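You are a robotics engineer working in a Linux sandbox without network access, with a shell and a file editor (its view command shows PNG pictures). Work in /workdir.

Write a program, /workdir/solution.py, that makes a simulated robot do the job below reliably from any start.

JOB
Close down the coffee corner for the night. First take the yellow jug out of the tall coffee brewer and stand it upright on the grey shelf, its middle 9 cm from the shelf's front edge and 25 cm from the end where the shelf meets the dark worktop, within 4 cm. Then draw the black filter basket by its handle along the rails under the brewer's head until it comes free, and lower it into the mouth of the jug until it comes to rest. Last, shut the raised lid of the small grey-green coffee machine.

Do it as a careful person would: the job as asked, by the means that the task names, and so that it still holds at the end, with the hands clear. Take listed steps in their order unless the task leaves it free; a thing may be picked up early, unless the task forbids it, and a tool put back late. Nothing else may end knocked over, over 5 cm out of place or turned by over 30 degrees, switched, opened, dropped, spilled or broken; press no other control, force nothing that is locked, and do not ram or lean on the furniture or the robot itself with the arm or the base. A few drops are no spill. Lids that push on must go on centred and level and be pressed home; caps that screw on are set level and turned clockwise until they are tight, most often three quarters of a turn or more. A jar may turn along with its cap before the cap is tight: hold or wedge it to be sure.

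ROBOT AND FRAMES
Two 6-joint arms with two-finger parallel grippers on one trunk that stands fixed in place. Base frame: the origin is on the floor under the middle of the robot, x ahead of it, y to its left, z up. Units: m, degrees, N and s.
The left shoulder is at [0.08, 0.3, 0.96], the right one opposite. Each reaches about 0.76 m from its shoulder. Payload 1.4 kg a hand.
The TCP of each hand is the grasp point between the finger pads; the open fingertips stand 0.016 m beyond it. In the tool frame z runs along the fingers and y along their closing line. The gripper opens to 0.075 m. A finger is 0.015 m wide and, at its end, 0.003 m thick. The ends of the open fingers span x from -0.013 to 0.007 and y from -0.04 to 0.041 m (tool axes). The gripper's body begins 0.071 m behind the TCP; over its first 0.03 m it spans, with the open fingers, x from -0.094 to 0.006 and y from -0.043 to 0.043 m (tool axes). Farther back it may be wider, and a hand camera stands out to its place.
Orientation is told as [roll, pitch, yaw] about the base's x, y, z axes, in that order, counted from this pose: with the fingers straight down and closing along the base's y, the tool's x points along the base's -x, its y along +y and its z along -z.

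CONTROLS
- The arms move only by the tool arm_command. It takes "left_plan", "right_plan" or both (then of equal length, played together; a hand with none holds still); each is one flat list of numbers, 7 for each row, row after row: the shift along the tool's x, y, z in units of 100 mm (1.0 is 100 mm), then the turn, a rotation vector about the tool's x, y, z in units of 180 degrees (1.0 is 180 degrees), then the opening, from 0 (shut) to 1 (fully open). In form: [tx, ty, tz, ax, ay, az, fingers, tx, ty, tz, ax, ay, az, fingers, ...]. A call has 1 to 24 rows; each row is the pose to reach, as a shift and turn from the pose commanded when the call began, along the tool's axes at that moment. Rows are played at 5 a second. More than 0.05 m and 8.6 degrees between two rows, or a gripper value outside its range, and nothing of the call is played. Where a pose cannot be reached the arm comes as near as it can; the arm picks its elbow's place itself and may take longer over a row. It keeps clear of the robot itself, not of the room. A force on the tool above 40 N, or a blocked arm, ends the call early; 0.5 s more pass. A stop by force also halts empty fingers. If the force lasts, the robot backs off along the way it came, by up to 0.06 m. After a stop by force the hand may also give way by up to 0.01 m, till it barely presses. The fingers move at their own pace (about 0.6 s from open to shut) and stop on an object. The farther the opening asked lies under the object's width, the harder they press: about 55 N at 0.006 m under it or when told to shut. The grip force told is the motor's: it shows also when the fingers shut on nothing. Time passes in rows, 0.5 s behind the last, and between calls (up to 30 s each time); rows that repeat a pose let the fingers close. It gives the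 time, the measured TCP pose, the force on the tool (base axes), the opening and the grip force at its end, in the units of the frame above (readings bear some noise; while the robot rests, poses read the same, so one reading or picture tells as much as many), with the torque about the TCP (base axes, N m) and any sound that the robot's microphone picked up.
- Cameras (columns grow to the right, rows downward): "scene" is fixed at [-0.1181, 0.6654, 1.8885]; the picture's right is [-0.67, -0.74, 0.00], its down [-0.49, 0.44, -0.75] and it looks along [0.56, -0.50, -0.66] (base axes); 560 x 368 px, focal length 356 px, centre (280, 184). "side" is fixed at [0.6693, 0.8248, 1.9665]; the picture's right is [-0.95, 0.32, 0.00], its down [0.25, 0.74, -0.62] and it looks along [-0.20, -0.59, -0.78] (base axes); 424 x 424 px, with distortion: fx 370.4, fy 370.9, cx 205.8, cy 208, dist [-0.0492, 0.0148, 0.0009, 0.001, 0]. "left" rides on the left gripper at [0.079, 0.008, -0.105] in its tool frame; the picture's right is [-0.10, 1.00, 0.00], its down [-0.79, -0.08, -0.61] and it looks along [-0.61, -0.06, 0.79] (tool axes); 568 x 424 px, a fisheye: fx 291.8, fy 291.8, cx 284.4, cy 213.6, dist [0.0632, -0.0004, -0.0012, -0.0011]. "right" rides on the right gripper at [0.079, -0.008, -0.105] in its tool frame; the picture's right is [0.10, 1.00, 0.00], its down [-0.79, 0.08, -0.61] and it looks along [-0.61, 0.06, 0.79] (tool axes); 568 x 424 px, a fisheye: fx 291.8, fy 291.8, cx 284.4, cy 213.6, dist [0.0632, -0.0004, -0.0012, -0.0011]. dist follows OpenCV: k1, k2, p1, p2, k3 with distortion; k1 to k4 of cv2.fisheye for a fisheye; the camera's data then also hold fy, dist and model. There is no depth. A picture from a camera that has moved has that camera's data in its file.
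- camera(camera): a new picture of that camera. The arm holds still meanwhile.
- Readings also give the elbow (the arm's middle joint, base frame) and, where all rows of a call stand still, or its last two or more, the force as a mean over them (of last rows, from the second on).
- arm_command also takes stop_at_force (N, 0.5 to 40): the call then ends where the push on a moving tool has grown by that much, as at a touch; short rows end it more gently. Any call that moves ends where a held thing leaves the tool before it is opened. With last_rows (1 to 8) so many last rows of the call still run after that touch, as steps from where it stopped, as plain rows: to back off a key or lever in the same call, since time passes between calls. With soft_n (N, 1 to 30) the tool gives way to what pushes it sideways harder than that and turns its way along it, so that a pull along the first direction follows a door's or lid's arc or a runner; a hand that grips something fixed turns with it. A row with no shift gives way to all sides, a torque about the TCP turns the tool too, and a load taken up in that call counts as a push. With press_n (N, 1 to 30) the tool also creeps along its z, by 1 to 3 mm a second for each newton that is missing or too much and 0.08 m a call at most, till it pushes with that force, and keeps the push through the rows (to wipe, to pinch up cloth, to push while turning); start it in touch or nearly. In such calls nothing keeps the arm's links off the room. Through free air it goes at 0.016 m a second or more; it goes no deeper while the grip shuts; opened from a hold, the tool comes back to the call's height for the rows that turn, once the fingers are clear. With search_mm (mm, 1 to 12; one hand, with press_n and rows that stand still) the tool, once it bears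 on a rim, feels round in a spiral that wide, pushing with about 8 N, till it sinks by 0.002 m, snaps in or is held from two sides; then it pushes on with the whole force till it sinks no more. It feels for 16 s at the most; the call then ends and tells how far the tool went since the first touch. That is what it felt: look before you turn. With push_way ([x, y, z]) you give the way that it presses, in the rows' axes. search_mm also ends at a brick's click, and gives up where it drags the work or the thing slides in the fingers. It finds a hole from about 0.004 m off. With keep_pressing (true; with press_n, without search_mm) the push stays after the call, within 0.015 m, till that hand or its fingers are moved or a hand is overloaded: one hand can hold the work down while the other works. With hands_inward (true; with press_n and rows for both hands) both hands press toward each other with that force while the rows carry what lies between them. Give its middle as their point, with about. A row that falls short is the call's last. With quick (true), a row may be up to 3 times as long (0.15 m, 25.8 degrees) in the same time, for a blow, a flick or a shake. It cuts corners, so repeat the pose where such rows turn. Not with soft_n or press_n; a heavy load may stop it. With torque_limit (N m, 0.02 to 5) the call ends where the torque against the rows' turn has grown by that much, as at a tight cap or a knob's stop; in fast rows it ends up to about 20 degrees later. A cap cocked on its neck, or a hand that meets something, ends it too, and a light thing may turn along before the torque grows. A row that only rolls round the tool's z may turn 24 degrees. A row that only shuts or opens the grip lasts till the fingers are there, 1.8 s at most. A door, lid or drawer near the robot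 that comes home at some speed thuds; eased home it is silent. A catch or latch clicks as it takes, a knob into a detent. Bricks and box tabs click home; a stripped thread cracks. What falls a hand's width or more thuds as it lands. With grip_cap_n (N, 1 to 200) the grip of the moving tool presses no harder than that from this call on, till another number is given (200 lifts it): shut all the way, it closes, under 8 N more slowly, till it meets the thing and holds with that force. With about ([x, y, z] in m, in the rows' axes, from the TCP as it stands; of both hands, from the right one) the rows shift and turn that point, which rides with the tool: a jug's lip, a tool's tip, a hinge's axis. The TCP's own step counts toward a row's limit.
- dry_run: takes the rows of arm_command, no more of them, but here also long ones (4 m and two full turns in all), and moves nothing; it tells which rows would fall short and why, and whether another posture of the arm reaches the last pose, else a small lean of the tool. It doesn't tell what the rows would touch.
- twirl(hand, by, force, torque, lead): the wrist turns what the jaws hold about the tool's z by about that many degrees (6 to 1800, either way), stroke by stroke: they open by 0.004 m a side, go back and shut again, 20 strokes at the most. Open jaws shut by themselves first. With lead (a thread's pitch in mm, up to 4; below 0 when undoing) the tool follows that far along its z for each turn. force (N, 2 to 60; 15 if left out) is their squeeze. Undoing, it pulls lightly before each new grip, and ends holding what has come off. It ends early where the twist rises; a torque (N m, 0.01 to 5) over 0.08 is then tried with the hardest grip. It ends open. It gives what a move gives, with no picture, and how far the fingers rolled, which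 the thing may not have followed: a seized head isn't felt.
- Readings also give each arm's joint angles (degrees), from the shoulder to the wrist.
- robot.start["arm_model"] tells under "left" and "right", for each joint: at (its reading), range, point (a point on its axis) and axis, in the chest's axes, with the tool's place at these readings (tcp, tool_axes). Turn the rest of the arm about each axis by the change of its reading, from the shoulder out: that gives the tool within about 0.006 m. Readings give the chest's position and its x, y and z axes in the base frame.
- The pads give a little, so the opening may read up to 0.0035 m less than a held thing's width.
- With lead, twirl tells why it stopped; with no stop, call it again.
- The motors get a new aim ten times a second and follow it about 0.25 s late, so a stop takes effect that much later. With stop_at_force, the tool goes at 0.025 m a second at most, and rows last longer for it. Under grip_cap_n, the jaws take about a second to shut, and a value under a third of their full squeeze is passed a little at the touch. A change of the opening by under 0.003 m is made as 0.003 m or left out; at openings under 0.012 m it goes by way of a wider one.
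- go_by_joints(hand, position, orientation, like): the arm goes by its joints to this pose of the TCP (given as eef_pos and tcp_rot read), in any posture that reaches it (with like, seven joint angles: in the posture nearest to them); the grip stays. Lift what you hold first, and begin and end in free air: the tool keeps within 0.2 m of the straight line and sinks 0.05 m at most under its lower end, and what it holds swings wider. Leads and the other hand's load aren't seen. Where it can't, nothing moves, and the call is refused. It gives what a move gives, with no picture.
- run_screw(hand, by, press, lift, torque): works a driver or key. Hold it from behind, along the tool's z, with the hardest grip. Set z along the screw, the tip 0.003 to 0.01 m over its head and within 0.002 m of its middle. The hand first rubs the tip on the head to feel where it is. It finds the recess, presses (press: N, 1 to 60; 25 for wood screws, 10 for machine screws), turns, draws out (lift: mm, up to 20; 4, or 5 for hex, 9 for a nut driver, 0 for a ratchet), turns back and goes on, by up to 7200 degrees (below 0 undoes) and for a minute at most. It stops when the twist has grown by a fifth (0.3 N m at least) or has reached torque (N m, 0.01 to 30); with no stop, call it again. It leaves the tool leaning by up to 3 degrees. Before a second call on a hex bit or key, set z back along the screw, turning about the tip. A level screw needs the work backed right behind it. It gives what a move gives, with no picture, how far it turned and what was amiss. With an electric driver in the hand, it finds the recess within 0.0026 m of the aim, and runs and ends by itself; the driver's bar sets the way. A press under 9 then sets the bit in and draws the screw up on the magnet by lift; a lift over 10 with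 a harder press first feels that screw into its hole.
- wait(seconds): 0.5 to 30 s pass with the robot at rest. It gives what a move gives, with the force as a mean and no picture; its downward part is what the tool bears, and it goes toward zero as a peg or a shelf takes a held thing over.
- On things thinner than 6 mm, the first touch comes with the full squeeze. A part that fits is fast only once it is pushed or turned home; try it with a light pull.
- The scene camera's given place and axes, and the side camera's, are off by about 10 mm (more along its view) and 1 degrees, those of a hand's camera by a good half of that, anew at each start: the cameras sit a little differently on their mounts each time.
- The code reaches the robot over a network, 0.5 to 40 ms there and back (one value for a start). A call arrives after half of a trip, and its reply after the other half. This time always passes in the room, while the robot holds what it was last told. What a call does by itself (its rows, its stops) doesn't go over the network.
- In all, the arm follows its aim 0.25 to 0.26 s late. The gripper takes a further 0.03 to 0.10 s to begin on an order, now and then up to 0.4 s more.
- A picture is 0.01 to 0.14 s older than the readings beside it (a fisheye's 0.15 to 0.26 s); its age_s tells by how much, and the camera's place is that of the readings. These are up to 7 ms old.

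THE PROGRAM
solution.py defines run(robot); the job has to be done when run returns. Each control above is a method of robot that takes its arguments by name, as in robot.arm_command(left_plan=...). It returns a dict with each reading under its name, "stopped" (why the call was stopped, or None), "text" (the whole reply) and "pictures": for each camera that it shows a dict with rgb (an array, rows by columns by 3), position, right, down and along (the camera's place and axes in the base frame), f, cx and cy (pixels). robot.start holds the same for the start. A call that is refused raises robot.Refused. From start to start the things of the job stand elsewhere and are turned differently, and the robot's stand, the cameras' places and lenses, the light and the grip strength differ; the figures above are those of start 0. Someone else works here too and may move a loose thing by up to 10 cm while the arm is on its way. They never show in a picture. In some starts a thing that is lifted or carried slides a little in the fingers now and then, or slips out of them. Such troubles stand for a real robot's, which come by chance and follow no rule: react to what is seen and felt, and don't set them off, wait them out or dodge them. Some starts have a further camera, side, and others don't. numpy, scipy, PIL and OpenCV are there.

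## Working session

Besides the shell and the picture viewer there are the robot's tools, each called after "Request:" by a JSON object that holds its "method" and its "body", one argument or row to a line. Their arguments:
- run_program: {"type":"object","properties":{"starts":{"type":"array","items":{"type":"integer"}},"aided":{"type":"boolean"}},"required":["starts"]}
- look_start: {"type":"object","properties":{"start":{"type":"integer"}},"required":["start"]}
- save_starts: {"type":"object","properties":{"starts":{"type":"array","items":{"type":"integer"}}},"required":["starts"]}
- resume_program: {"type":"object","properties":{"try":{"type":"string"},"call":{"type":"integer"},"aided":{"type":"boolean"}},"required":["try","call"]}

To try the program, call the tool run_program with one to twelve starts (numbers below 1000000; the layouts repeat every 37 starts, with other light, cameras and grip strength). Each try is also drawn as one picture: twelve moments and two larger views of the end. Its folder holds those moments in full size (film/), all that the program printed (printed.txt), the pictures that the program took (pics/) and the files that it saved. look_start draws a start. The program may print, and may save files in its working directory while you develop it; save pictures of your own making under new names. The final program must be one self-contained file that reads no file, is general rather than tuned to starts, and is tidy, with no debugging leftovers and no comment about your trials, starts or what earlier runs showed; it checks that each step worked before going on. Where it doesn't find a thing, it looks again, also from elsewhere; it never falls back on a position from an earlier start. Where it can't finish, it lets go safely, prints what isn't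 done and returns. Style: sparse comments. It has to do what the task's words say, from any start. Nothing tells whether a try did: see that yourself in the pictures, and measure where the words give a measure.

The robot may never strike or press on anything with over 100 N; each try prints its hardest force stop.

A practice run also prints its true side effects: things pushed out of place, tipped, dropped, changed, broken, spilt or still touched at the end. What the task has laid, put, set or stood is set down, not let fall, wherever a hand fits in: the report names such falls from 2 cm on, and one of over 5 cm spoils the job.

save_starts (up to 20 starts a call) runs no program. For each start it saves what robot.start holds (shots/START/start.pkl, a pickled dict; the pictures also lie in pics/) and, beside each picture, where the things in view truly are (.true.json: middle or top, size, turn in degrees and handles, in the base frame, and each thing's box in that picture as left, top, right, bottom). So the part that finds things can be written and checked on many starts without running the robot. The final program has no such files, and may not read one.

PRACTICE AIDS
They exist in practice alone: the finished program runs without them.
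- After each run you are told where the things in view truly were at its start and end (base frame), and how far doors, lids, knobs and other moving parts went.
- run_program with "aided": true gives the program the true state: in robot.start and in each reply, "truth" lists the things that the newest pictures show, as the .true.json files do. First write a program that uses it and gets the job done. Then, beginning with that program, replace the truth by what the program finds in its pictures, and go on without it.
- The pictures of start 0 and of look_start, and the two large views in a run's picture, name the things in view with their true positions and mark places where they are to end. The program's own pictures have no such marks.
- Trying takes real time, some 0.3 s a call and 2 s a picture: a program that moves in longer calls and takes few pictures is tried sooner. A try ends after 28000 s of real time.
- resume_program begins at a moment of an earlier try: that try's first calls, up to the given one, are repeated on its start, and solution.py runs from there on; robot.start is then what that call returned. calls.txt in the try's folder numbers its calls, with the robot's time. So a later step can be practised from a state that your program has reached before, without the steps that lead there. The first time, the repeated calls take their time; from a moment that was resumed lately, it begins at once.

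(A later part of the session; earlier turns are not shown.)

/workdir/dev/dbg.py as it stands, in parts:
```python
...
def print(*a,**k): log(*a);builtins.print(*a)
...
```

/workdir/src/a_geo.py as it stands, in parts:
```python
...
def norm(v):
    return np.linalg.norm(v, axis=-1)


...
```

```bash
cd /workdir && cat dev/hook.py dev/dbg.py dev/p6.py dev/ed.py; ls runs | tail -8; ls runs/025 runs/025/* | head -60
```

```text
import time,traceback
_run=run
KEEP=True
def _wrap(cls,name,after=None,before=None):
    f=getattr(cls,name)
    def g(s,*a,**k):
        if before: before(s,*a,**k)
        try: r=f(s,*a,**k)
        except Setback as e:
            if cls is Job: log('  !!',name,e)
            raise
        if after: after(s,r,*a,**k)
        return r
    setattr(cls,name,g)
def _lagtell(h,r,way,**k):
    w=getattr(h,'_want',None);h._want=None
    tell(h,('err '+str(np.round(1000*(h.T[:3,3]-w[:3,3]),1))+' %.1f'%gap(h.T,w)[1]) if w is not None else 'trim')
_wrap(Hand,'command',_lagtell)
_wrap(Hand,'move',before=lambda h,*w,**k:setattr(h,'_want',w[-1]))
_wrap(Hand,'set_grip',lambda h,r,o:tell(h,'grip %.3f'%o))
def _al(h,r,view,shape,*a):
    log(h.robot.n,'align',h.name,round(r[0],2),offs(h))
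    if KEEP: keep(h.robot,'al_'+h.name,r[1],(shape,np.eye(4),'grey'),hand=h.T,reading=h.reading,mount=h.mount,origin=h.origin)
_wrap(Hand,'align',_al)
_fit=fit
def fit(shape,view,image,frame,spread,about):
    q,J=_fit(shape,view,image,frame,spread,about);jug=image is view.gold
    log(SPY.n,'  fit','jug' if jug else 'basket',round(q,2),jstr(J),'| was',frame[:3,3],'|',true_of(SPY,jug))
    if KEEP: keep(SPY,'jug' if jug else 'basket',view,(shape,J,'gold' if jug else 'grey'),prior=frame,fit=J,spread=spread,about=about)
    return q,J
_lid=lid_angle
def lid_angle(view,e):
    a=_lid(view,e);log(SPY.n,'  lid',a,'expected',e);return a
def _gd(h,g,F):
    T=F@g.way[-1];return f"{h.name} {g.part} az,dip {ang(T)} roll {T[2,1]:.1f} G {g.way[-1][:3,3]}"
_wrap(Job,'plan_jug',lambda j,r:print('PLAN',_gd(r[0],r[1],j.jug),'-> yaw',round(bearing(r[2][-1][:3,0]))))
_wrap(Job,'plan_basket',lambda j,r:print('PLAN',_gd(r[0],r[1],j.basket),'-> yaw',round(bearing(r[3][:,0]))))
_wrap(Job,'survey',lambda j,r:print('SURVEY',j.jug[:2,3],round(bearing(j.jug[:3,0])),true_of(SPY,1)))
_wrap(Job,'press',lambda j,r,h,T,F:(print if h.clicked else log)('F',F,h.clicked,np.round(1000*(h.T[:3,3]-T[:3,3])),ang(T)))
for _n in [n for n in vars(Job) if n in('grasp','set_down','let_go','move_jug','move_basket','shut_lid','park','get_bearings','lower_basket','draw_basket','watch_jug')]:
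    _wrap(Job,_n,before=lambda j,*a,_n=_n,**k:log('--',_n,'t',SPY.last.get('time_s')))
def _save(j,*a,**k):
    for h in j.hands: h.robot=None
    pickle.dump([[{k:(tuple(v) if isinstance(v,Load) else v) for k,v in vars(h).items()} for h in j.hands],{k:v for k,v in vars(j).items() if k not in('hands','busy','robot')},j.busy and j.busy.name],open(f'state{SPY.n:03d}.pkl','wb'))
    for h in j.hands: h.robot=SPY
for _n in('move_jug','move_basket','shut_lid','survey'): _wrap(Job,_n,before=_save)
def restore(path):
    hs,d,busy=pickle.load(open('/workdir/runs/'+path,'rb'));j=Job.__new__(Job);vars(j).update(d);j.hands=[];j.robot=SPY
    for v in hs:
        h=Hand.__new__(Hand);vars(h).update(v);h.robot=SPY;h.load=h.load and Load(*h.load);j.hands.append(h)
    j.busy=next((h for h in j.hands if h.name==busy),None);SPY.n=int(path[-7:-4]);return j
def run(robot):
    global SPY
    SPY=Spy(robot)
    try: (globals().get('test') or _run)(SPY)
    except Exception: print(traceback.format_exc()[-900:])
import pickle,builtins
LOG=open('log.txt','w',buffering=1)
def log(*a): builtins.print(*a,file=LOG)
def print(*a,**k): log(*a);builtins.print(*a)
np.set_printoptions(precision=3,suppress=True,linewidth=160)
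class Spy:
    def __init__(s,robot): s.r=robot;s.start=robot.start;s.Refused=robot.Refused;s.truth={};s.n=0;s.last=robot.start;s.note(robot.start)
    def note(s,r):
        for t in r.get('truth',None) or []: s.truth[t['name']]=t
        if 'left_eef_pos' in r: s.last=r
    def __getattr__(s,k):
        def f(**kw):
            r=getattr(s.r,k)(**kw);s.note(r);s.n+=1
            if r.get('stopped') or 'out of reach' in r['text']: print('  STOP',s.n,r.get('stopped') or r['text'].split('time_s')[0][:200])
            if 'sound' in r['text'] or 'heard' in r['text']: (log if 'click' in r['text'] else print)('  SOUND',s.n,[l for l in r['text'].split('\n') if 'sound' in l or 'heard' in l])
            return r
        return f
def ang(T): return np.round([bearing(T[:3,2]),-np.degrees(np.arcsin(T[2,2]))],1)
def tell(h,tag=''):
    log(h.robot.n,tag,h.name,'p',h.T[:3,3],'az,dip',ang(h.T),'lag',np.round(1000*(h.reading[:3,3]-h.aim[:3,3]),1),'F',h.robot.last[h.name+'_force'],'open',h.opening,h.robot.last[h.name+'_grasp_force'])
def offs(h): return f'shift {np.round(1000*h.shift,1)} turn {np.round(Rotation.from_matrix(h.turn).as_rotvec(degrees=True),1)}'
def jstr(J): return f'{J[:3,3]} yaw {bearing(J[:3,0]):.1f} tilt {tilt(J):.1f} toward {bearing(J[:3,2]):.0f}'
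def true_origin(robot): return np.array(robot.truth['coffee shelf']['top'])+[-.11,.37,0] if 'coffee pad machine' not in robot.truth else np.array(robot.truth['coffee pad machine']['centre'])-[0.207,-0.588,0.135]
def true_of(robot,jug):
    j=robot.truth.get('yellow coffee jug' if jug else 'mesh filter basket')
    if not j: return ''
    c=np.array(j['centre'])-true_origin(robot)-(.026*heading(j['yaw'])+.095*Z if jug else -.042*heading(j['yaw']+90)-.028*Z)
    return f"truth {c} yaw {j['yaw']+(0 if jug else 90)} tilt {j['tilt']}"
def drawn(view,shapes,k=2):
    im=cv2.resize((255*(view.rgb[...,::-1]/255.)**.7).astype(np.uint8),None,fx=k,fy=k,interpolation=cv2.INTER_CUBIC)
    for shape,frame,image in shapes:
        P,uv,nn,sh=shape.seen(view.within(frame))
        if not len(P): continue
        off,w=find_edges(getattr(view,image),uv,nn,sh,2)
        for u,n,o,ww in zip(uv*k,nn,off,w):
            t=np.array([-n[1],n[0]])*1.5*k
            cv2.line(im,tuple((u-t).astype(int)),tuple((u+t).astype(int)),(0,255,0) if ww>.3 and abs(o)<1 else (0,0,255),1,cv2.LINE_AA)
    cs,_=cv2.findContours(view.blind,cv2.RETR_LIST,cv2.CHAIN_APPROX_SIMPLE);cv2.drawContours(im,[c*k for c in cs],-1,(255,128,0),1)
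    return im[::-1,::-1].copy() if view.fisheye else im
def keep(robot,tag,view,*shapes,**extra):
    cv2.imwrite(f'v{robot.n:03d}_{tag}.jpg',drawn(view,shapes))
    pickle.dump(dict(rgb=view.rgb,T=view.T,blind=np.packbits(view.blind),focal=view.focal,centre=view.centre,dist=view.dist,fisheye=view.fisheye,truth=robot.truth,**extra),open(f'v{robot.n:03d}_{tag}.pkl','wb'))
def test(robot):
    j=restore('025_start116/state069.pkl');h=j.hands[1];j.busy=h
    P='/workdir/runs/025_start116/'
    L=lambda f:pickle.load(open(P+f,'rb'))
    h.read(robot.start);h.grip=0
    import glob
    a=L(sorted(glob.glob(P+'v07*_al_right.pkl'))[-1][len(P):]);T=a['hand'];h.shift,h.turn=T[:3,3]-a['reading'][:3,3],T[:3,:3]@a['reading'][:3,:3].T
    b=L('v080_basket.pkl');h.load=basket_load(inverse(b['fit'])@b['T']@inverse(h.mount))
    turn=rot(Z,50);j.basket=None
    h.aim=h.commands(h.holding_at(j.over_jug(HOVER,turn))[None],h.load)[0]
    print('lag',1000*(h.reading-h.aim)[:3,3],gap(h.reading,h.aim)[1],'room',posture(h.base,h.aim[None])[0],robot.start['right_joint angles'])
    a=L('v090_al_right.pkl');T=a['hand'];h.shift,h.turn=T[:3,3]-a['reading'][:3,3],T[:3,:3]@a['reading'][:3,:3].T
    h.load=h.load._replace(frame=inverse(h.T)@L('v090_basket.pkl')['fit'])
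    goal=h.commands(h.holding_at(j.over_jug(HOVER-.02,turn))[None],h.load)[0]
    print('step',1000*(goal-h.aim)[:3,3],gap(goal,h.aim)[1],'room',posture(h.base,between([h.aim,goal],.016,4))[0])
    try: h.command([goal],.016,4)
    except Setback: pass
    print('lag',1000*(h.reading-goal)[:3,3],gap(h.reading,goal)[1],robot.last['right_joint angles'],robot.last['right_force'])
A,B,C,D,E=['/workdir/src/'+f for f in('a_geo.py','b_see.py','c_hand.py','d_plan.py','e_job.py')]
def sub(f,a,b,n=1):
    s=open(f).read();assert a in s,(f,a);open(f,'w').write(s.replace(a,b,n))
def cut(f,a,b,new):
    s=open(f).read();i=s.index(a);j=s.index(b,i) if b else len(s);open(f,'w').write(s[:i]+new+s[j:])
025_start118
025_start119
025_start120
025_start121
025_start122
026_start118
027_start116
028_start116ls: cannot access 'runs/025': No such file or directory
ls: cannot access 'runs/025/*': No such file or directory
```

```bash
cd /workdir && grep -n "" runs/025_start116/log.txt | sed -n '75,150p' | cut -c1-220; sed -n '86,100p' runs/025_start116/calls.txt | cut -c1-400
```

```text
75:PLAN left loop az,dip [-15.5   0. ] roll 0.0 G [ 0.107 -0.006  0.09 ] -> yaw 104
76:-- park t 71.2
77:43 err [ 0.3  0.7 -3.1] 0.3 right p [-0.173 -1.021  0.247] az,dip [-35.4  49.8] lag [ 0.3  0.7 -3.1] F [-0.8, 0.7, -3.1] open 0.0748 0.1
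78:44 err [ 0.8  2.  -0.6] 0.7 left p [-0.015 -0.66   0.117] az,dip [-14.8   0.2] lag [ 0.8  2.  -0.6] F [-1.9, 2.2, 0.0] open 0.038 0.0
79:45 align left 0.55 shift [-12.8   0.4  13.8] turn [ 0.7 -3.2  2.1]
80:45   fit jug 0.7 [ 0.064 -0.789  0.028] yaw 96.4 tilt 0.1 toward 21 | was [ 0.064 -0.79   0.028] | 
81:-- grasp t 80.7
82:46 err [-1.6 -2.7  5.2] 0.9 left p [-0.022 -0.666  0.123] az,dip [-13.5  -0.5] lag [-1.6 -2.7  5.2] F [-0.8, -0.4, 1.1] open 0.038 0.0
83:47 trim left p [-0.019 -0.663  0.12 ] az,dip [-13.4  -0.2] lag [-0.2 -2.4  7.1] F [-0.1, -1.1, 1.8] open 0.038 0.0
84:48 trim left p [-0.02  -0.662  0.116] az,dip [-13.7   0.1] lag [ 0.2 -0.9  5.3] F [-0.3, -0.3, 1.2] open 0.038 0.1
85:49 err [-2.5  1.2  3.7] 0.6 left p [ 0.055 -0.681  0.122] az,dip [-13.6  -0.4] lag [-2.5  1.2  3.7] F [-3.4, 3.4, 0.6] open 0.038 0.0
86:50 trim left p [ 0.057 -0.683  0.118] az,dip [-13.6   0. ] lag [-3.3  0.2  3.4] F [-4.1, 3.8, 0.2] open 0.038 0.0
87:51 grip 0.000 left p [ 0.057 -0.682  0.117] az,dip [-13.4   0.1] lag [-2.8  1.1  3. ] F [-3.8, 3.5, 0.4] open 0.0157 51.0
88:52   fit jug 0.61 [ 0.069 -0.788  0.027] yaw 96.5 tilt 0.2 toward 162 | was [ 0.064 -0.789  0.028] | 
89:53 err [  0.5   0.8 -13.5] 2.0 left p [ 0.054 -0.682  0.124] az,dip [-13.4   2.2] lag [ -0.5   3.6 -42.4] F [0.3, -0.7, -4.8] open 0.0157 50.9
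90:54   fit jug 0.77 [ 0.063 -0.787  0.033] yaw 96.0 tilt 1.8 toward -28 | was [ 0.062 -0.786  0.032] | 
91:55 err [ -1.4  -0.7 -12. ] 2.8 left p [-0.05  -0.645  0.138] az,dip [-14.7   2.8] lag [ -2.4   2.6 -35.4] F [2.4, -4.4, -3.5] open 0.0154 51.1
92:56   fit jug 0.75 [-0.064 -0.747  0.037] yaw 87.3 tilt 4.5 toward -42 | was [-0.044 -0.749  0.044] | 
93:58 err [ -5.9  -3.2 -12.9] 3.5 left p [ 0.053 -0.196  0.119] az,dip [-7.5  1.7] lag [ -8.   -2.3 -29. ] F [-3.4, -1.9, -2.5] open 0.0154 51.3
94:59   fit jug 0.67 [ 0.052 -0.306  0.016] yaw 95.0 tilt 6.9 toward 13 | was [ 0.053 -0.306  0.026] | 
95:60 err [-0.7  1.1 -5.9] 2.5 left p [ 0.064 -0.158  0.114] az,dip [ 1.9 -2.6] lag [ -3.2   1.2 -23.8] F [-2.3, 0.7, -0.7] open 0.0154 50.9
96:61   fit jug 0.7 [ 0.091 -0.264  0.011] yaw 104.9 tilt 1.6 toward 72 | was [ 0.088 -0.264  0.01 ] | 
97:-- set_down t 107.1
98:62 err [-0.   1.5  7.4] 1.2 left p [ 0.066 -0.158  0.113] az,dip [ 1.6 -3.6] lag [ -3.    1.7 -10.2] F [-1.5, 0.1, 2.1] open 0.0154 51.1
99:63 err [0.9 1.3 6. ] 1.2 left p [ 0.067 -0.158  0.111] az,dip [ 1.7 -3.9] lag [0.9 1.3 6. ] F [-1.1, 1.0, 1.7] open 0.0154 51.3
100:-- let_go t 110.6
101:64 grip 0.038 left p [ 0.067 -0.157  0.111] az,dip [ 1.5 -3.8] lag [0.7 1.8 5.2] F [1.2, -0.3, 1.6] open 0.0386 0.2
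102:65 err [ 2.2  0.5 -2.4] 0.4 left p [-0.011 -0.159  0.103] az,dip [ 1.6 -3.4] lag [ 2.2  0.5 -2.4] F [2.4, 1.6, -0.7] open 0.0386 0.1
103:66 err [-0.8  1.2 -1.4] 0.4 left p [-0.099 -0.317  0.267] az,dip [19.6 42.2] lag [-0.8  1.2 -1.4] F [-1.7, 2.1, -4.0] open 0.0751 0.1
104:67 align left 0.67 shift [-1.9  0.2 11.5] turn [ 3.4 -4.  -1.2]
105:67   fit jug 0.83 [ 0.101 -0.257 -0.001] yaw -0.0 tilt 0.0 toward 27 | was [ 0.106 -0.258  0.   ] | 
106:67   fit jug 0.83 [ 0.1   -0.258 -0.001] yaw 100.4 tilt 0.1 toward 107 | was [ 0.093 -0.263  0.   ] | 
107:67   fit jug 0.84 [ 0.101 -0.257 -0.001] yaw 100.6 tilt 0.1 toward 114 | was [ 0.1   -0.258 -0.001] | 
108:68 err [-0.8 -1.  -1.7] 0.4 left p [-0.099 -0.183  0.238] az,dip [-19.7  35.1] lag [-0.8 -1.  -1.7] F [-0.1, -2.6, -3.7] open 0.0751 0.0
109:69 align left 0.63 shift [-2.3 10.   0.6] turn [ 6.3 -2.1 -1.1]
110:69   fit jug 0.74 [ 0.101 -0.257 -0.001] yaw 0.0 tilt 0.0 toward 33 | was [ 0.1   -0.258  0.   ] | 
111:69   fit jug 0.78 [ 0.102 -0.257 -0.001] yaw 102.5 tilt 0.0 toward -63 | was [ 0.101 -0.257  0.   ] | 
112:69   fit jug 0.84 [ 0.101 -0.257 -0.001] yaw 100.7 tilt 0.1 toward 114 | was [ 0.101 -0.257 -0.001] | 
113:69   fit jug 0.79 [ 0.102 -0.257 -0.001] yaw 102.2 tilt 0.0 toward -72 | was [ 0.101 -0.257 -0.001] | 
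114:SURVEY [ 0.102 -0.257] 102 
115:-- move_basket t 120.2
116:PLAN right handle az,dip [0. 0.] roll 0.0 G [-0.119  0.    -0.002] -> yaw 50
117:-- park t 120.2
118:70 err [-0.1  0.6 -1. ] 0.3 left p [-0.156 -0.151  0.249] az,dip [27.4 50.1] lag [-0.1  0.6 -1. ] F [-1.4, 0.1, -2.5] open 0.0751 0.0
119:71 err [-2.1 -1.   0.3] 0.2 right p [-0.05  -0.806  0.399] az,dip [ 0.  -0.2] lag [-2.1 -1.   0.3] F [-0.1, -0.6, 1.2] open 0.0478 0.0
120:72 align right 0.65 shift [ 15.9  -0.2 -20.2] turn [ 1.8  3.8 -0.6]
121:72   fit basket 0.57 [ 0.126 -0.805  0.402] yaw -0.3 tilt 0.2 toward 151 | was [ 0.126 -0.805  0.401] | 
122:-- draw_basket t 127.7
123:-- grasp t 127.7
124:73 err [ 1.4 -0.3 -5. ] 0.7 right p [-0.047 -0.805  0.394] az,dip [-0.   0.7] lag [ 1.4 -0.3 -5. ] F [1.1, 0.7, 0.9] open 0.0478 0.1
125:74 trim right p [-0.048 -0.804  0.399] az,dip [0.1 0. ] lag [ 1.4  0.3 -4.9] F [-0.1, -1.1, -1.8] open 0.0478 0.0
126:75 err [-1.5 -0.1 -5.4] 0.8 right p [ 0.006 -0.805  0.394] az,dip [-0.   0.5] lag [-1.5 -0.1 -5.4] F [-0.1, 0.1, 0.9] open 0.0478 0.1
127:76 trim right p [ 0.007 -0.805  0.403] az,dip [-0.2 -0.4] lag [-1.3  0.4 -1.6] F [-2.3, 0.3, -3.1] open 0.0478 0.0
128:77 trim right p [ 0.007 -0.805  0.403] az,dip [-0.1 -0.4] lag [-1.   0.5  2. ] F [-0.7, 1.1, -0.4] open 0.0478 0.0
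129:78 grip 0.000 right p [ 0.007 -0.806  0.403] az,dip [-0.2 -0.5] lag [-0.9 -0.2  2.1] F [-0.4, 1.2, -0.7] open 0.0215 51.1
130:79 err [-0.8 -0.4 -2.8] 0.9 right p [-0.143 -0.806  0.4  ] az,dip [-0.1  0.1] lag [  1.9   1.9 -10.7] F [0.7, 0.0, -0.6] open 0.0215 50.9
131:80   fit basket 0.64 [-0.024 -0.807  0.399] yaw -0.8 tilt 0.8 toward 137 | was [-0.025 -0.805  0.397] | 
132:81 err [-0.9  0.3 -4.9] 1.5 right p [-0.145 -0.806  0.398] az,dip [0.9 1.6] lag [  1.9   2.8 -13. ] F [0.1, -0.8, -3.5] open 0.0215 50.8
133:82 trim right p [-0.143 -0.807  0.4  ] az,dip [0.9 1.3] lag [  2.4   2.2 -15.9] F [-0.7, 1.2, -4.5] open 0.0215 51.3
134:83 err [-1.1 -1.4 -3.6] 1.5 right p [-0.145 -0.807  0.359] az,dip [1.  1.8] lag [  1.4   0.8 -12.1] F [1.4, -1.5, 0.6] open 0.0215 50.9
135:85 err [-4.3 -5.3  5. ] 0.5 right p [ 0.016 -0.35   0.312] az,dip [47.   0.9] lag [ -0.9  -0.2 -19.6] F [-5.0, -5.9, -0.5] open 0.0215 50.6
136:-- lower_basket t 156.1
137:86 err [ -0.2   0.6 -10.2] 1.9 right p [ 0.023 -0.352  0.297] az,dip [50.7  2.5] lag [  3.3   5.5 -34.8] F [2.7, 5.0, 1.2] open 0.0215 51.3
138:-- watch_jug t 157.2
139:87 err [ 0.2  0.7 -0.3] 0.3 left p [-0.156 -0.151  0.25 ] az,dip [27.4 50. ] lag [ 0.2  0.7 -0.3] F [-0.5, 0.0, -1.2] open 0.0751 0.1
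140:88 align left 0.68 shift [-5.   9.5  3.6] turn [ 5.5 -1.4 -1.7]
141:88   fit jug 0.69 [ 0.1   -0.257 -0.001] yaw -0.0 tilt 0.0 toward -71 | was [ 0.088 -0.259  0.   ] | 
142:88   fit jug 0.74 [ 0.102 -0.257 -0.001] yaw 102.9 tilt 0.1 toward -86 | was [ 0.102 -0.257  0.   ] | 
143:89 err [-0.2  0.7 -0.7] 0.6 left p [-0.156 -0.151  0.249] az,dip [27.  50.5] lag [-0.2  0.7 -0.7] F [1.6, 2.7, 4.2] open 0.0751 0.0
144:90 align right 0.76 shift [ 17.7   0.1 -26.4] turn [-2.   5.1 -0.7]
145:90   fit basket 0.75 [ 0.098 -0.262  0.26 ] yaw 50.3 tilt 14.1 toward 58 | was [ 0.1   -0.26   0.277] | 
146:  STOP 91 stopped in row 6 (right hand): the arm was blocked; the commanded pose is now the measured one
147:  !! lower_basket the right arm was stopped (stopped in row 6 (right hand): the arm was blocked; the commanded pose is now the measured one)
148:Trying again, as the right arm was stopped (stopped in row 6 (right hand): the arm was blocked; the commanded pose is now the measured one).
149:-- lower_basket t 162.5
150:  STOP 92 stopped in row 7 (right hand): the arm was blocked; the commanded pose is now the measured one
86 157.2 s arm_command
87 158.3 s arm_command
88 158.3 s camera
89 159.8 s arm_command
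90 159.8 s camera
91 162.5 s arm_command
92 164.9 s arm_command
93 166.9 s arm_command
94 172.3 s arm_command
95 177.6 s arm_command
96 178.7 s arm_command
97 178.8 s camera
98 181.4 s arm_command
99 182.6 s arm_command
100 183.7 s arm_command
```

```bash
cd /workdir && cat runs/027_start116/log.txt | cut -c1-260 | head -30; echo; cat runs/028_start116/log.txt | cut -c1-260| head; cat runs/028_start116/calls.txt | tail -3 | cut -c1-600
```

```text
-- move_basket t 120.2
PLAN right handle az,dip [0. 0.] roll 0.0 G [-0.119  0.    -0.002] -> yaw 50
-- park t 120.2
70 err [-0.1  1.2 -1.6] 0.3 left p [-0.156 -0.15   0.248] az,dip [27.2 49.9] lag [-0.1  1.2 -1.6] F [-2.5, -0.1, -3.2] open 0.0751 0.0
71 err [-1.6 -1.  -1.7] 0.4 right p [-0.05  -0.806  0.397] az,dip [0.  0.3] lag [-1.6 -1.  -1.7] F [-0.1, -1.1, -0.8] open 0.0478 0.1
72 align right 0.67 shift [ 15.8  -0.2 -20.3] turn [ 1.8  3.7 -0.7]
72   fit basket 0.59 [ 0.126 -0.805  0.401] yaw -0.3 tilt 0.1 toward 131 | was [ 0.126 -0.805  0.401] | truth [ 0.126 -0.805  0.401] yaw 0.0 tilt 0
-- draw_basket t 126.6
-- grasp t 126.6
73 err [ 2.7 -0.1 -7.9] 1.3 right p [-0.045 -0.805  0.391] az,dip [0.1 1.3] lag [ 2.7 -0.1 -7.9] F [0.7, -0.3, -1.2] open 0.0478 0.1
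74 trim right p [-0.048 -0.804  0.399] az,dip [ 0.1 -0.1] lag [ 2.4  0.7 -7.9] F [-0.5, 0.0, -2.3] open 0.0478 0.2
75 err [-1.9 -0.2 -6. ] 0.9 right p [ 0.005 -0.805  0.393] az,dip [0.  0.6] lag [-1.9 -0.2 -6. ] F [-1.7, -0.7, -2.9] open 0.0478 0.0
76 trim right p [ 0.008 -0.805  0.401] az,dip [-0.  -0.4] lag [-1.4  0.3 -3.7] F [-1.8, 0.4, -2.0] open 0.0478 0.1
77 trim right p [ 0.008 -0.805  0.402] az,dip [-0.1 -0.4] lag [-0.8 -0.1 -1.1] F [-0.7, 0.7, -1.7] open 0.0478 0.1
78 grip 0.000 right p [ 0.008 -0.806  0.402] az,dip [-0.2 -0.4] lag [-0.7 -0.4 -1.1] F [-2.1, -0.2, 0.2] open 0.0215 51.1
79 err [-0.8 -1.  -0.2] 0.5 right p [-0.143 -0.807  0.401] az,dip [-0.  0.] lag [ 1.9  1.3 -8.2] F [2.3, -0.4, -0.1] open 0.0215 51.0
80   fit basket 0.65 [-0.024 -0.807  0.402] yaw -0.7 tilt 0.6 toward -177 | was [-0.025 -0.806  0.4  ] | truth [-0.023 -0.807  0.404] yaw 0.0 tilt 2
81 err [-0.5 -0.2 -5.5] 1.4 right p [-0.144 -0.806  0.396] az,dip [0.6 1.4] lag [  2.3   2.3 -13.6] F [-0.7, 0.7, -4.8] open 0.0215 51.5
82 trim right p [-0.144 -0.807  0.401] az,dip [1.1 1. ] lag [  1.9   1.6 -14.4] F [-0.7, -1.3, -4.3] open 0.0215 51.2
83 err [-1.3 -1.  -3.8] 1.5 right p [-0.145 -0.807  0.358] az,dip [0.9 1.7] lag [  1.2   1.2 -12.4] F [1.0, -0.7, 1.6] open 0.0215 50.7
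85 err [-4.3 -4.8  4.2] 0.5 right p [ 0.016 -0.349  0.31 ] az,dip [47.4  1.1] lag [ -0.9   0.2 -20.3] F [-8.9, -12.8, -4.7] open 0.0215 50.9
-- lower_basket t 155.2
86 err [-0.3 -0.1 -8.8] 1.9 right p [ 0.023 -0.352  0.297] az,dip [50.7  2.5] lag [  3.2   4.8 -33.4] F [4.2, 6.5, 2.7] open 0.0215 51.3
-- watch_jug t 156.3
87 err [ 0.4  0.9 -0.5] 0.4 left p [-0.155 -0.15   0.249] az,dip [27.2 49.7] lag [ 0.4  0.9 -0.5] F [-1.8, 0.2, -1.9] open 0.0751 0.1
88 align left 0.67 shift [-4.8  9.3  4.3] turn [ 5.5 -1.3 -1.6]
88   fit jug 0.7 [ 0.1   -0.257 -0.001] yaw -0.0 tilt 0.0 toward -76 | was [ 0.088 -0.253  0.   ] | truth [ 0.101 -0.255  0.   ] yaw 102.0 tilt 0
88   fit jug 0.75 [ 0.102 -0.257 -0.001] yaw 103.0 tilt 0.1 toward -82 | was [ 0.102 -0.257  0.   ] | truth [ 0.101 -0.255  0.   ] yaw 102.0 tilt 0
89 err [-0.9  0.2 -1.2] 0.3 left p [-0.157 -0.151  0.249] az,dip [27.3 50.1] lag [-0.9  0.2 -1.2] F [0.5, 1.5, 4.0] open 0.0751 0.1
90 align right 0.77 shift [ 17.9  -0.3 -26.3] turn [-1.9  5.2 -0.8]

lag [  3.196   5.258 -36.324] 5.315834259910307 room [16.604] [54.0, 37.3, 0.0, 43.8, 10.7, 92.9, -4.1]
step [ -1.854   0.009 -15.439] 12.007109090036419 room [28.2   39.004 48.937 57.923]
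Traceback (most recent call last):
  File "solution.py", line 1609, in run
    try: (globals().get('test') or _run)(SPY)
         ~~~~~~~~~~~~~~~~~~~~~~~~~~~~~~~^^^^^
  File "solution.py", line 1552, in test
    try: h.command([goal],.016,4)
         ~~~~~~~~~^^^^^^^^^^^^^^^
  File "solution.py", line 1566, in g
89 159.8 s arm_command
90 159.8 s camera
91 161.5 s arm_command
```

```bash
cd /workdir && grep -n "" runs/025_start116/log.txt | sed -n '146,220p' | cut -c1-200; grep -n "" runs/027_start116/log.txt | sed -n '30,60p' | cut -c1-200
```

```text
146:  STOP 91 stopped in row 6 (right hand): the arm was blocked; the commanded pose is now the measured one
147:  !! lower_basket the right arm was stopped (stopped in row 6 (right hand): the arm was blocked; the commanded pose is now the measured one)
148:Trying again, as the right arm was stopped (stopped in row 6 (right hand): the arm was blocked; the commanded pose is now the measured one).
149:-- lower_basket t 162.5
150:  STOP 92 stopped in row 7 (right hand): the arm was blocked; the commanded pose is now the measured one
151:  !! lower_basket the right arm was stopped (stopped in row 7 (right hand): the arm was blocked; the commanded pose is now the measured one)
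152:Trying again, as the right arm was stopped (stopped in row 7 (right hand): the arm was blocked; the commanded pose is now the measured one).
153:-- lower_basket t 164.9
154:  STOP 93 stopped in row 5 (right hand): the arm was blocked; the commanded pose is now the measured one
155:  !! lower_basket the right arm was stopped (stopped in row 5 (right hand): the arm was blocked; the commanded pose is now the measured one)
156:96 err [ -1.7  -2.2 -18.8] 1.4 right p [-0.145 -0.808  0.343] az,dip [ 0.1 -8.6] lag [  1.3  -1.  -28. ] F [-0.8, 1.6, -0.4] open 0.0215 51.1
157:97 align right 0.68 shift [ 17.8  -0.3 -20.5] turn [0.9 2.7 0.2]
158:97   fit basket 0.59 [-0.026 -0.805  0.349] yaw 0.7 tilt 4.1 toward -94 | was [-0.026 -0.806  0.355] | 
159:98 err [ -3.8  -3.8 -17.9] 2.0 right p [-0.147 -0.81   0.391] az,dip [  0.6 -12. ] lag [ -0.6  -2.4 -26.4] F [0.6, -1.1, 0.0] open 0.0215 51.2
160:99 trim right p [-0.144 -0.807  0.412] az,dip [  0.3 -10.9] lag [ -1.5  -3.2 -23.2] F [1.2, -1.4, -5.8] open 0.0215 50.9
161:100 trim right p [-0.144 -0.807  0.409] az,dip [  0.5 -10.3] lag [ -2.2  -3.9 -22.6] F [-0.7, -0.8, -2.2] open 0.0215 50.8
162:102 err [-9.5 -7.9  9.8] 6.4 right p [-0.113 -0.814  0.392] az,dip [ -0.3 -16. ] lag [-4.9 -6.2 -1.7] F [1.6, -1.2, 1.8] open 0.0215 50.6
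163:103 err [-3.1 -4.6 -9.7] 3.4 right p [-0.146 -0.811  0.372] az,dip [  0.  -12.8] lag [ -0.1  -3.4 -18.5] F [1.9, -0.7, -0.1] open 0.0215 50.8
164:104 err [ -3.8  -5.5 -15.7] 2.3 right p [-0.147 -0.812  0.396] az,dip [  0.1 -12.1] lag [ -0.6  -4.1 -24.2] F [-2.3, 1.9, -4.3] open 0.0215 50.9
165:105 trim right p [-0.144 -0.807  0.411] az,dip [  0.6 -10.6] lag [ -1.5  -4.6 -24.8] F [0.5, -0.5, -5.7] open 0.0215 51.3
166:107 err [-9.6 -7.9  8.8] 6.3 right p [-0.113 -0.814  0.391] az,dip [ -0.2 -15.8] lag [-5.  -6.2 -2.7] F [0.9, -0.3, 3.8] open 0.0215 50.8
167:108 err [-3.2 -4.6 -9.5] 3.3 right p [-0.147 -0.811  0.372] az,dip [  0.2 -12.9] lag [ -0.2  -3.4 -18.3] F [2.0, 0.0, -0.2] open 0.0215 51.7
168:109 err [ -4.8  -5.2 -14.9] 2.5 right p [-0.148 -0.812  0.391] az,dip [  0.4 -12.4] lag [ -1.7  -3.8 -23.5] F [-0.2, -1.3, -4.4] open 0.0215 51.1
169:110 trim right p [-0.143 -0.807  0.405] az,dip [  0.6 -10.1] lag [ -1.4  -4.3 -24.6] F [0.0, -1.2, -5.3] open 0.0215 50.7
170:112 err [-9.9 -7.9  7.6] 5.8 right p [-0.113 -0.814  0.389] az,dip [ -0.  -15.4] lag [-5.3 -6.2 -3.9] F [1.6, 0.1, 3.7] open 0.0215 51.1
171:113 err [-3.3 -4.9 -8.2] 3.4 right p [-0.147 -0.811  0.374] az,dip [  0.  -12.9] lag [ -0.3  -3.7 -17. ] F [1.3, 0.4, 0.8] open 0.0215 51.3
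172:114 err [ -4.4  -6.  -15.8] 2.3 right p [-0.148 -0.812  0.399] az,dip [  0.2 -12.2] lag [ -1.2  -4.6 -24.3] F [-1.7, 0.4, -5.1] open 0.0215 50.9
173:115 trim right p [-0.144 -0.808  0.415] az,dip [  0.6 -10.3] lag [ -1.8  -6.5 -24. ] F [-0.4, -1.3, -5.5] open 0.0215 51.5
174:117 err [-38.1 -15.7  39.1] 12.4 right p [-0.141 -0.822  0.421] az,dip [  1.9 -21.1] lag [-33.5 -14.   27.6] F [-23.7, 2.3, -0.1] open 0.022 50.9
175:118 err [ -3.3  -4.2 -11.3] 2.5 right p [-0.147 -0.811  0.371] az,dip [  0.1 -12.5] lag [ -0.3  -3.  -20.1] F [1.5, -0.4, -1.1] open 0.0215 51.1
176:119 err [ -4.7  -5.1 -14.4] 2.2 right p [-0.148 -0.812  0.394] az,dip [  0.3 -12.2] lag [ -1.5  -3.7 -22.9] F [0.4, -0.2, -3.5] open 0.0215 50.6
177:120 trim right p [-0.144 -0.806  0.408] az,dip [  0.7 -10.4] lag [ -1.8  -3.7 -23.6] F [0.8, -0.9, -4.2] open 0.0215 50.8
178:122 err [-21.8  -9.7  12.8] 7.7 right p [-0.125 -0.816  0.395] az,dip [  0.5 -16.2] lag [-17.2  -8.    1.3] F [-11.6, 0.4, 0.8] open 0.0215 50.7
179:123 err [-4.5 -4.4 -9. ] 3.4 right p [-0.148 -0.811  0.373] az,dip [ -0.3 -12.9] lag [ -1.5  -3.2 -17.8] F [2.6, -1.6, 0.7] open 0.0215 50.8
180:  !! move_basket the basket does not go back into its rails
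181:  !! move_basket the basket does not go back into its rails
182:Trying again, as the basket does not go back into its rails.
183:  !! survey the basket cannot be put down safely
184:  !! survey the basket cannot be put down safely
185:Trying again, as the basket cannot be put down safely.
186:  !! survey the basket cannot be put down safely
187:  !! survey the basket cannot be put down safely
188:Trying again, as the basket cannot be put down safely.
189:  !! survey the basket cannot be put down safely
190:  !! survey the basket cannot be put down safely
191:Trying again, as the basket cannot be put down safely.
192:  !! survey the basket cannot be put down safely
193:  !! survey the basket cannot be put down safely
194:Trying again, as the basket cannot be put down safely.
195:  !! survey the basket cannot be put down safely
196:  !! survey the basket cannot be put down safely
197:Trying again, as the basket cannot be put down safely.
198:  !! survey the basket cannot be put down safely
199:  !! survey the basket cannot be put down safely
200:Trying again, as the basket cannot be put down safely.
201:  !! survey the basket cannot be put down safely
202:  !! survey the basket cannot be put down safely
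203:Giving up, as the basket cannot be put down safely. Not done: lowering the basket into the jug; shutting the lid.
204:-- park t 245.2
205:  !! park the basket cannot be put down safely
206:Trying again, as the basket cannot be put down safely.
207:-- park t 245.2
208:  !! park the basket cannot be put down safely
209:The hands are not drawn back, as the basket cannot be put down safely.
30:90 align right 0.77 shift [ 17.9  -0.3 -26.3] turn [-1.9  5.2 -0.8]
31:90   fit basket 0.75 [ 0.097 -0.263  0.262] yaw 50.5 tilt 14.3 toward 57 | was [ 0.1   -0.261  0.278] | truth [ 0.092 -0.267  0.273] yaw 51.0 tilt 14
32:91 err [  1.4   2.9 -12. ] 2.5 right p [ 0.025 -0.349  0.273] az,dip [50.1 -5.3] lag [  5.2   7.8 -37.4] F [3.7, 4.9, 0.9] open 0.0215 50.7
33:92 trim right p [ 0.024 -0.351  0.284] az,dip [50.3 -7.8] lag [  5.6   8.6 -38. ] F [4.4, 5.1, -0.1] open 0.0215 50.9
34:93 err [-1.1  0.7 -3.3] 1.6 right p [ 0.022 -0.351  0.242] az,dip [50.4 -6.2] lag [  1.8   4.5 -28.7] F [2.5, 3.2, 0.2] open 0.0215 50.7
35:94   fit basket 0.75 [ 0.097 -0.259  0.238] yaw 50.3 tilt 1.6 toward 53 | was [ 0.097 -0.259  0.238] | truth [ 0.096 -0.256  0.239] yaw 51.0 tilt 2
36:94   fit jug 0.54 [ 0.102 -0.258  0.002] yaw 102.0 tilt 0.2 toward 17 | was [ 0.102 -0.257  0.   ] | truth [ 0.101 -0.255  0.   ] yaw 102.0 tilt 0
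37:95 err [-2.1 -0.2  0.9] 1.3 right p [ 0.022 -0.353  0.231] az,dip [50.4 -6.5] lag [  0.5   3.2 -24.4] F [0.8, 1.6, 0.0] open 0.0215 50.8
38:-- set_down t 166.4
39:96 err [-2.7 -1.5 11.5] 0.2 right p [ 0.022 -0.354  0.196] az,dip [50.2 -7.8] lag [ -1.    0.6 -13.5] F [-0.3, 1.6, 1.3] open 0.0215 51.0
40:97 err [-1.5 -0.8  4.5] 0.1 right p [ 0.023 -0.353  0.189] az,dip [50.  -7.8] lag [-1.5 -0.8  4.5] F [0.7, 0.6, 2.1] open 0.0215 51.3
41:-- let_go t 171.2
42:98 grip 0.048 right p [ 0.023 -0.353  0.189] az,dip [50.  -7.8] lag [-1.5 -0.9  4.8] F [-0.5, 0.2, 1.0] open 0.0476 0.1
43:99 err [ 2.3  2.2 -9.3] 1.1 right p [-0.01  -0.393  0.172] az,dip [50.2 -6.7] lag [ 2.3  2.2 -9.3] F [3.6, 3.7, -2.0] open 0.0476 0.1
```

```bash
cd /workdir && grep -h "lag" runs/025_start*/log.txt | python -c "
import sys,re,numpy as np
L=[]
for l in sys.stdin:
    m=re.search(r'lag \[([^\]]*)\]',l)
    if m:
        v=np.array(m.group(1).split(),float);L.append((np.linalg.norm(v),l.strip()[:170]))
L.sort(reverse=True)
for a,b in L[:30]: print(round(a,1),b)
"; grep -l "blocked" runs/*/log.txt
```

```text
52.8 26 trim left p [ 0.12  -0.738  0.161] az,dip [-8.1  0.9] lag [  0.9  -0.5 -52.8] F [-1.3, 2.9, -6.1] open 0.0156 51.0
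52.5 25 trim left p [ 0.151 -0.735  0.159] az,dip [-8.8  0.8] lag [  1.4   0.2 -52.5] F [-0.4, 1.3, -6.2] open 0.0156 54.7
48.9 57 trim left p [ 0.092 -0.7    0.162] az,dip [-8.3  1.2] lag [  1.2  -0.1 -48.9] F [4.3, -5.8, -3.6] open 0.0153 52.2
48.7 55 trim left p [ 0.074 -0.694  0.132] az,dip [-3.1 -1.2] lag [  1.6   0.3 -48.7] F [2.8, -5.7, -3.3] open 0.0149 56.6
47.3 24 trim right p [ 0.182 -0.87   0.161] az,dip [3.4 0.5] lag [  0.1  -0.1 -47.3] F [0.3, -0.2, -4.9] open 0.0148 59.1
47.1 54 trim left p [ 0.074 -0.694  0.128] az,dip [-3.3 -0.4] lag [  1.2   0.8 -47.1] F [2.8, -3.2, -3.9] open 0.0149 56.7
45.6 117 err [-38.1 -15.7  39.1] 12.4 right p [-0.141 -0.822  0.421] az,dip [  1.9 -21.1] lag [-33.5 -14.   27.6] F [-23.7, 2.3, -0.1] open 0.022 50.9
43.8 22 trim right p [ 0.073 -0.862  0.161] az,dip [19. -0.] lag [ -4.1  -0.1 -43.6] F [-0.4, 0.0, -5.1] open 0.0147 55.1
43.4 25 err [ -0.4   0.7 -11.7] 1.6 left p [ 0.12  -0.736  0.159] az,dip [-7.5  0.5] lag [  1.1   0.3 -43.4] F [3.7, -4.4, -3.4] open 0.0156 50.9
43.1 23 trim right p [ 0.076 -0.862  0.172] az,dip [18.8 -2.1] lag [ -2.3  -0.4 -43. ] F [0.2, 0.0, -4.7] open 0.0147 55.0
42.7 23 trim right p [ 0.182 -0.87   0.155] az,dip [3.4 1.5] lag [  0.3  -1.2 -42.7] F [0.4, 0.3, -6.1] open 0.0148 59.0
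42.6 24 err [  0.6  -0.2 -11.8] 1.6 left p [ 0.152 -0.735  0.157] az,dip [-9.1  0.8] lag [  1.5   0.6 -42.6] F [0.3, 1.1, -5.1] open 0.0156 55.3
42.6 53 err [  0.5   0.8 -13.5] 2.0 left p [ 0.054 -0.682  0.124] az,dip [-13.4   2.2] lag [ -0.5   3.6 -42.4] F [0.3, -0.7, -4.8] open 0.0157 50.9
42.4 52 err [  0.1  -0.9 -14.2] 2.5 left p [ 0.08  -0.691  0.12 ] az,dip [-8.7 -0.5] lag [  0.2   0.9 -42.4] F [4.0, -4.1, -4.1] open 0.015 53.4
42.3 23 trim right p [ 0.148 -0.862  0.159] az,dip [ 5.3 -1. ] lag [  1.9  -2.4 -42.2] F [3.3, 0.5, -3.2] open 0.0155 50.0
42.1 55 err [ -0.5  -1.2 -15.3] 2.8 left p [ 0.081 -0.686  0.121] az,dip [-2.7 -0.4] lag [ -0.6   0.7 -42.1] F [4.0, -5.1, -3.2] open 0.0154 60.2
42.0 75 trim left p [ 0.056 -0.686  0.133] az,dip [-2.3 -3.3] lag [  2.3   0.1 -41.9] F [3.6, -4.9, -4.9] open 0.0154 51.1
41.3 28 err [ -0.2  -0.3 -17.1] 4.2 left p [-0.011 -0.697  0.165] az,dip [-9.6  1.7] lag [  0.2   0.6 -41.3] F [3.7, -5.2, -3.3] open 0.0156 50.7
41.2 143 trim right p [ 0.01  -0.34   0.279] az,dip [40.6 -3.9] lag [  1.7   6.7 -40.6] F [0.1, 0.5, -2.8] open 0.0216 51.3
41.1 53 err [  0.2   0.2 -12. ] 1.9 left p [ 0.065 -0.688  0.123] az,dip [-22.3   1.6] lag [  0.9   1.3 -41.1] F [-2.0, 3.1, -4.5] open 0.0149 51.3
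40.9 56 err [  0.7  -0.6 -12.5] 2.2 left p [ 0.093 -0.701  0.158] az,dip [-7.7  1.6] lag [  1.6  -0.1 -40.9] F [4.0, -5.4, -3.9] open 0.0153 52.3
40.8 53 err [  1.   -0.5 -14. ] 2.4 left p [ 0.075 -0.694  0.12 ] az,dip [-2.4  0.3] lag [  1.    1.3 -40.8] F [4.4, -4.6, -4.0] open 0.0149 57.3
40.8 60 err [  0.2   2.3 -14.8] 3.2 right p [ 0.012 -0.341  0.268] az,dip [50.8  3.1] lag [  3.2   6.6 -40.1] F [3.9, 6.8, 2.0] open 0.0216 49.8
40.4 137 err [ -0.7   2.8 -15.8] 2.6 right p [ 0.009 -0.339  0.287] az,dip [40.6 -2.1] lag [  2.4   7.4 -39.6] F [4.6, 6.7, -0.2] open 0.0216 51.0
40.0 55 err [  0.1   0.2 -10.9] 2.1 left p [ 0.065 -0.688  0.124] az,dip [-22.4   1.7] lag [  0.8   1.3 -40. ] F [1.3, -1.0, -6.2] open 0.0149 51.3
39.9 74 err [  1.4  -1.1 -14.4] 3.1 left p [ 0.056 -0.687  0.12 ] az,dip [-1.7 -1.5] lag [  1.8   0.6 -39.9] F [2.7, -4.2, -4.4] open 0.0154 50.9
39.9 54 err [ -6.6  -1.8 -18.9] 4.5 left p [ 0.003 -0.394  0.142] az,dip [-21.1   3.6] lag [ -8.8  -3.3 -38.8] F [-3.5, -1.7, -2.5] open 0.0152 56.3
39.7 62 err [  0.9   2.8 -13. ] 2.5 right p [ 0.014 -0.337  0.273] az,dip [50.4 -7.3] lag [  4.1   6.9 -38.9] F [4.6, 6.7, -0.3] open 0.0215 54.9
39.7 57 err [ -0.9  -0.7 -17.1] 4.6 left p [-0.012 -0.649  0.132] az,dip [-14.7  -0.5] lag [ -1.1   1.7 -39.6] F [1.9, -4.7, -4.5] open 0.0154 59.7
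39.3 63 trim right p [ 0.014 -0.34   0.286] az,dip [50.3 -9.5] lag [  4.9   7.1 -38.3] F [3.5, 5.5, 0.6] open 0.0215 54.7
runs/017_start55/log.txt
runs/017_start71/log.txt
runs/025_start116/log.txt
runs/025_start118/log.txt
runs/026_start118/log.txt
```

```bash
cd /workdir && cat runs/026_start118/log.txt | cut -c1-220 | head -60; grep -n -B6 -A8 "STOP" runs/025_start118/log.txt | cut -c1-200; grep -n -B3 -A3 "\-52\.[58]\]" runs/025_start*/log.txt | cut -c1-220
```

```text
3 rose 0.8 lag 43.3 [0.6, 0.0, -5.3] [52.4, 28.7, 0.0, 100.5, -42.5, 120.2, 4.9]
6 rose 2.0 lag 45.1 [-0.1, 0.5, -4.6] [52.4, 28.4, 0.0, 100.2, -41.5, 120.2, 4.9]
9 rose 2.6 lag 47.5 [-1.0, 0.3, -6.2] [52.3, 28.2, 0.0, 100.1, -40.7, 120.2, 5.1]
12 rose 3.4 lag 49.7 [1.1, -0.3, -5.9] [52.3, 27.8, 0.0, 100.0, -39.9, 120.2, 5.1]
  STOP 5 stopped in row 3 (left hand): the arm was blocked; the commanded pose is now the measured one
15 rose 1.4 lag 54.7 [0.4, 0.7, -0.9] [52.3, 27.9, 0.0, 99.7, -38.9, 120.2, 5.2]
84-48 trim left p [-0.009 -0.656  0.12 ] az,dip [-22.9  -0.1] lag [ 0.1 -1.7 -4.3] F [2.5, -3.2, -1.1] open 0.0381 0.0
85-49 err [-2.8  2.   3.8] 0.6 left p [ 0.062 -0.684  0.122] az,dip [-22.6  -0.6] lag [-2.8  2.   3.8] F [-3.9, 3.3, 0.8] open 0.0381 0.1
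86-50 trim left p [ 0.065 -0.686  0.117] az,dip [-22.6   0.1] lag [-3.3  1.9  3.3] F [-4.6, 4.1, -0.2] open 0.0381 0.1
87-51 grip 0.000 left p [ 0.066 -0.687  0.118] az,dip [-22.4   0.2] lag [-2.5  1.5  4. ] F [-3.0, 4.2, -0.4] open 0.0149 50.8
88-52   fit jug 0.62 [ 0.055 -0.79   0.029] yaw 87.6 tilt 0.8 toward -88 | was [ 0.055 -0.793  0.028] | 
89-53 err [  0.2   0.2 -12. ] 1.9 left p [ 0.065 -0.688  0.123] az,dip [-22.3   1.6] lag [  0.9   1.3 -41.1] F [-2.0, 3.1, -4.5] open 0.0149 51.3
90:  STOP 54 stopped in row 3 (left hand): the arm was blocked; the commanded pose is now the measured one
91-55 err [  0.1   0.2 -10.9] 2.1 left p [ 0.065 -0.688  0.124] az,dip [-22.4   1.7] lag [  0.8   1.3 -40. ] F [1.3, -1.0, -6.2] open 0.0149 51.3
92--- set_down t 95.9
93-56 err [-0.7  0.2  5.2] 1.3 left p [ 0.065 -0.688  0.121] az,dip [-22.3   1.1] lag [ -0.5   1.9 -23.6] F [0.1, -0.1, -0.7] open 0.0149 51.2
94-57 err [-0.4  1.   2.6] 0.9 left p [ 0.065 -0.687  0.119] az,dip [-22.6   0.2] lag [-0.4  1.   2.6] F [-1.0, 1.2, 1.4] open 0.0149 51.1
95--- let_go t 99.8
96-58 grip 0.038 left p [ 0.065 -0.688  0.119] az,dip [-22.6   0.2] lag [-0.5  0.7  2.9] F [-0.8, 0.8, 1.8] open 0.0378 0.0
97-59 err [ 2.8 -1.4 -4. ] 0.3 left p [-0.006 -0.658  0.115] az,dip [-22.7   0.5] lag [ 2.8 -1.4 -4. ] F [3.1, -6.2, -1.7] open 0.0378 0.1
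98-  !! move_jug the left arm was stopped (stopped in row 3 (left hand): the arm was blocked; the commanded pose is now the measured one)
runs/025_start111/log.txt-36-22 grip 0.000 left p [ 0.152 -0.734  0.153] az,dip [-9.2  0.1] lag [-2.2 -0.1  3.8] F [-3.0, 2.7, 0.0] open 0.0156 54.6
runs/025_start111/log.txt-37-23   fit jug 0.72 [ 0.147 -0.839  0.029] yaw 90.6 tilt 0.9 toward -24 | was [ 0.148 -0.841  0.028] | 
runs/025_start111/log.txt-38-24 err [  0.6  -0.2 -11.8] 1.6 left p [ 0.152 -0.735  0.157] az,dip [-9.1  0.8] lag [  1.5   0.6 -42.6] F [0.3, 1.1, -5.1] open 0.0156 55.3
runs/025_start111/log.txt:39:25 trim left p [ 0.151 -0.735  0.159] az,dip [-8.8  0.8] lag [  1.4   0.2 -52.5] F [-0.4, 1.3, -6.2] open 0.0156 54.7
runs/025_start111/log.txt-40-26   fit jug 0.71 [ 0.145 -0.839  0.034] yaw 91.0 tilt 1.7 toward -34 | was [ 0.145 -0.839  0.034] | 
runs/025_start111/log.txt-41-27 err [  0.1  -0.1 -13.9] 3.2 left p [ 0.001 -0.703  0.164] az,dip [0.1 1.1] lag [ -0.1   1.5 -35.2] F [3.5, -4.4, -2.6] open 0.0147 54.9
runs/025_start111/log.txt-42-28   fit jug 0.68 [ 0.016 -0.801  0.033] yaw 101.8 tilt 3.0 toward -91 | was [ 0.01  -0.802  0.036] | 
--
runs/025_start120/log.txt-37-23 grip 0.000 left p [ 0.122 -0.736  0.154] az,dip [-7.1 -0.1] lag [-2.7 -1.2 10.2] F [-1.5, 0.4, 2.1] open 0.0156 51.4
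runs/025_start120/log.txt-38-24   fit jug 0.77 [ 0.123 -0.842  0.029] yaw 94.0 tilt 0.7 toward -23 | was [ 0.121 -0.843  0.028] | 
runs/025_start120/log.txt-39-25 err [ -0.4   0.7 -11.7] 1.6 left p [ 0.12  -0.736  0.159] az,dip [-7.5  0.5] lag [  1.1   0.3 -43.4] F [3.7, -4.4, -3.4] open 0.0156 50.9
runs/025_start120/log.txt:40:26 trim left p [ 0.12  -0.738  0.161] az,dip [-8.1  0.9] lag [  0.9  -0.5 -52.8] F [-1.3, 2.9, -6.1] open 0.0156 51.0
runs/025_start120/log.txt-41-27   fit jug 0.77 [ 0.117 -0.841  0.034] yaw 92.8 tilt 2.2 toward -47 | was [ 0.118 -0.841  0.034] | 
runs/025_start120/log.txt-42-28 err [ -0.2  -0.3 -17.1] 4.2 left p [-0.011 -0.697  0.165] az,dip [-9.6  1.7] lag [  0.2   0.6 -41.3] F [3.7, -5.2, -3.3] open 0.0156 50.7
runs/025_start120/log.txt-43-29   fit jug 0.68 [-0.015 -0.796  0.034] yaw 91.8 tilt 3.8 toward -73 | was [-0.018 -0.796  0.034] | 
```

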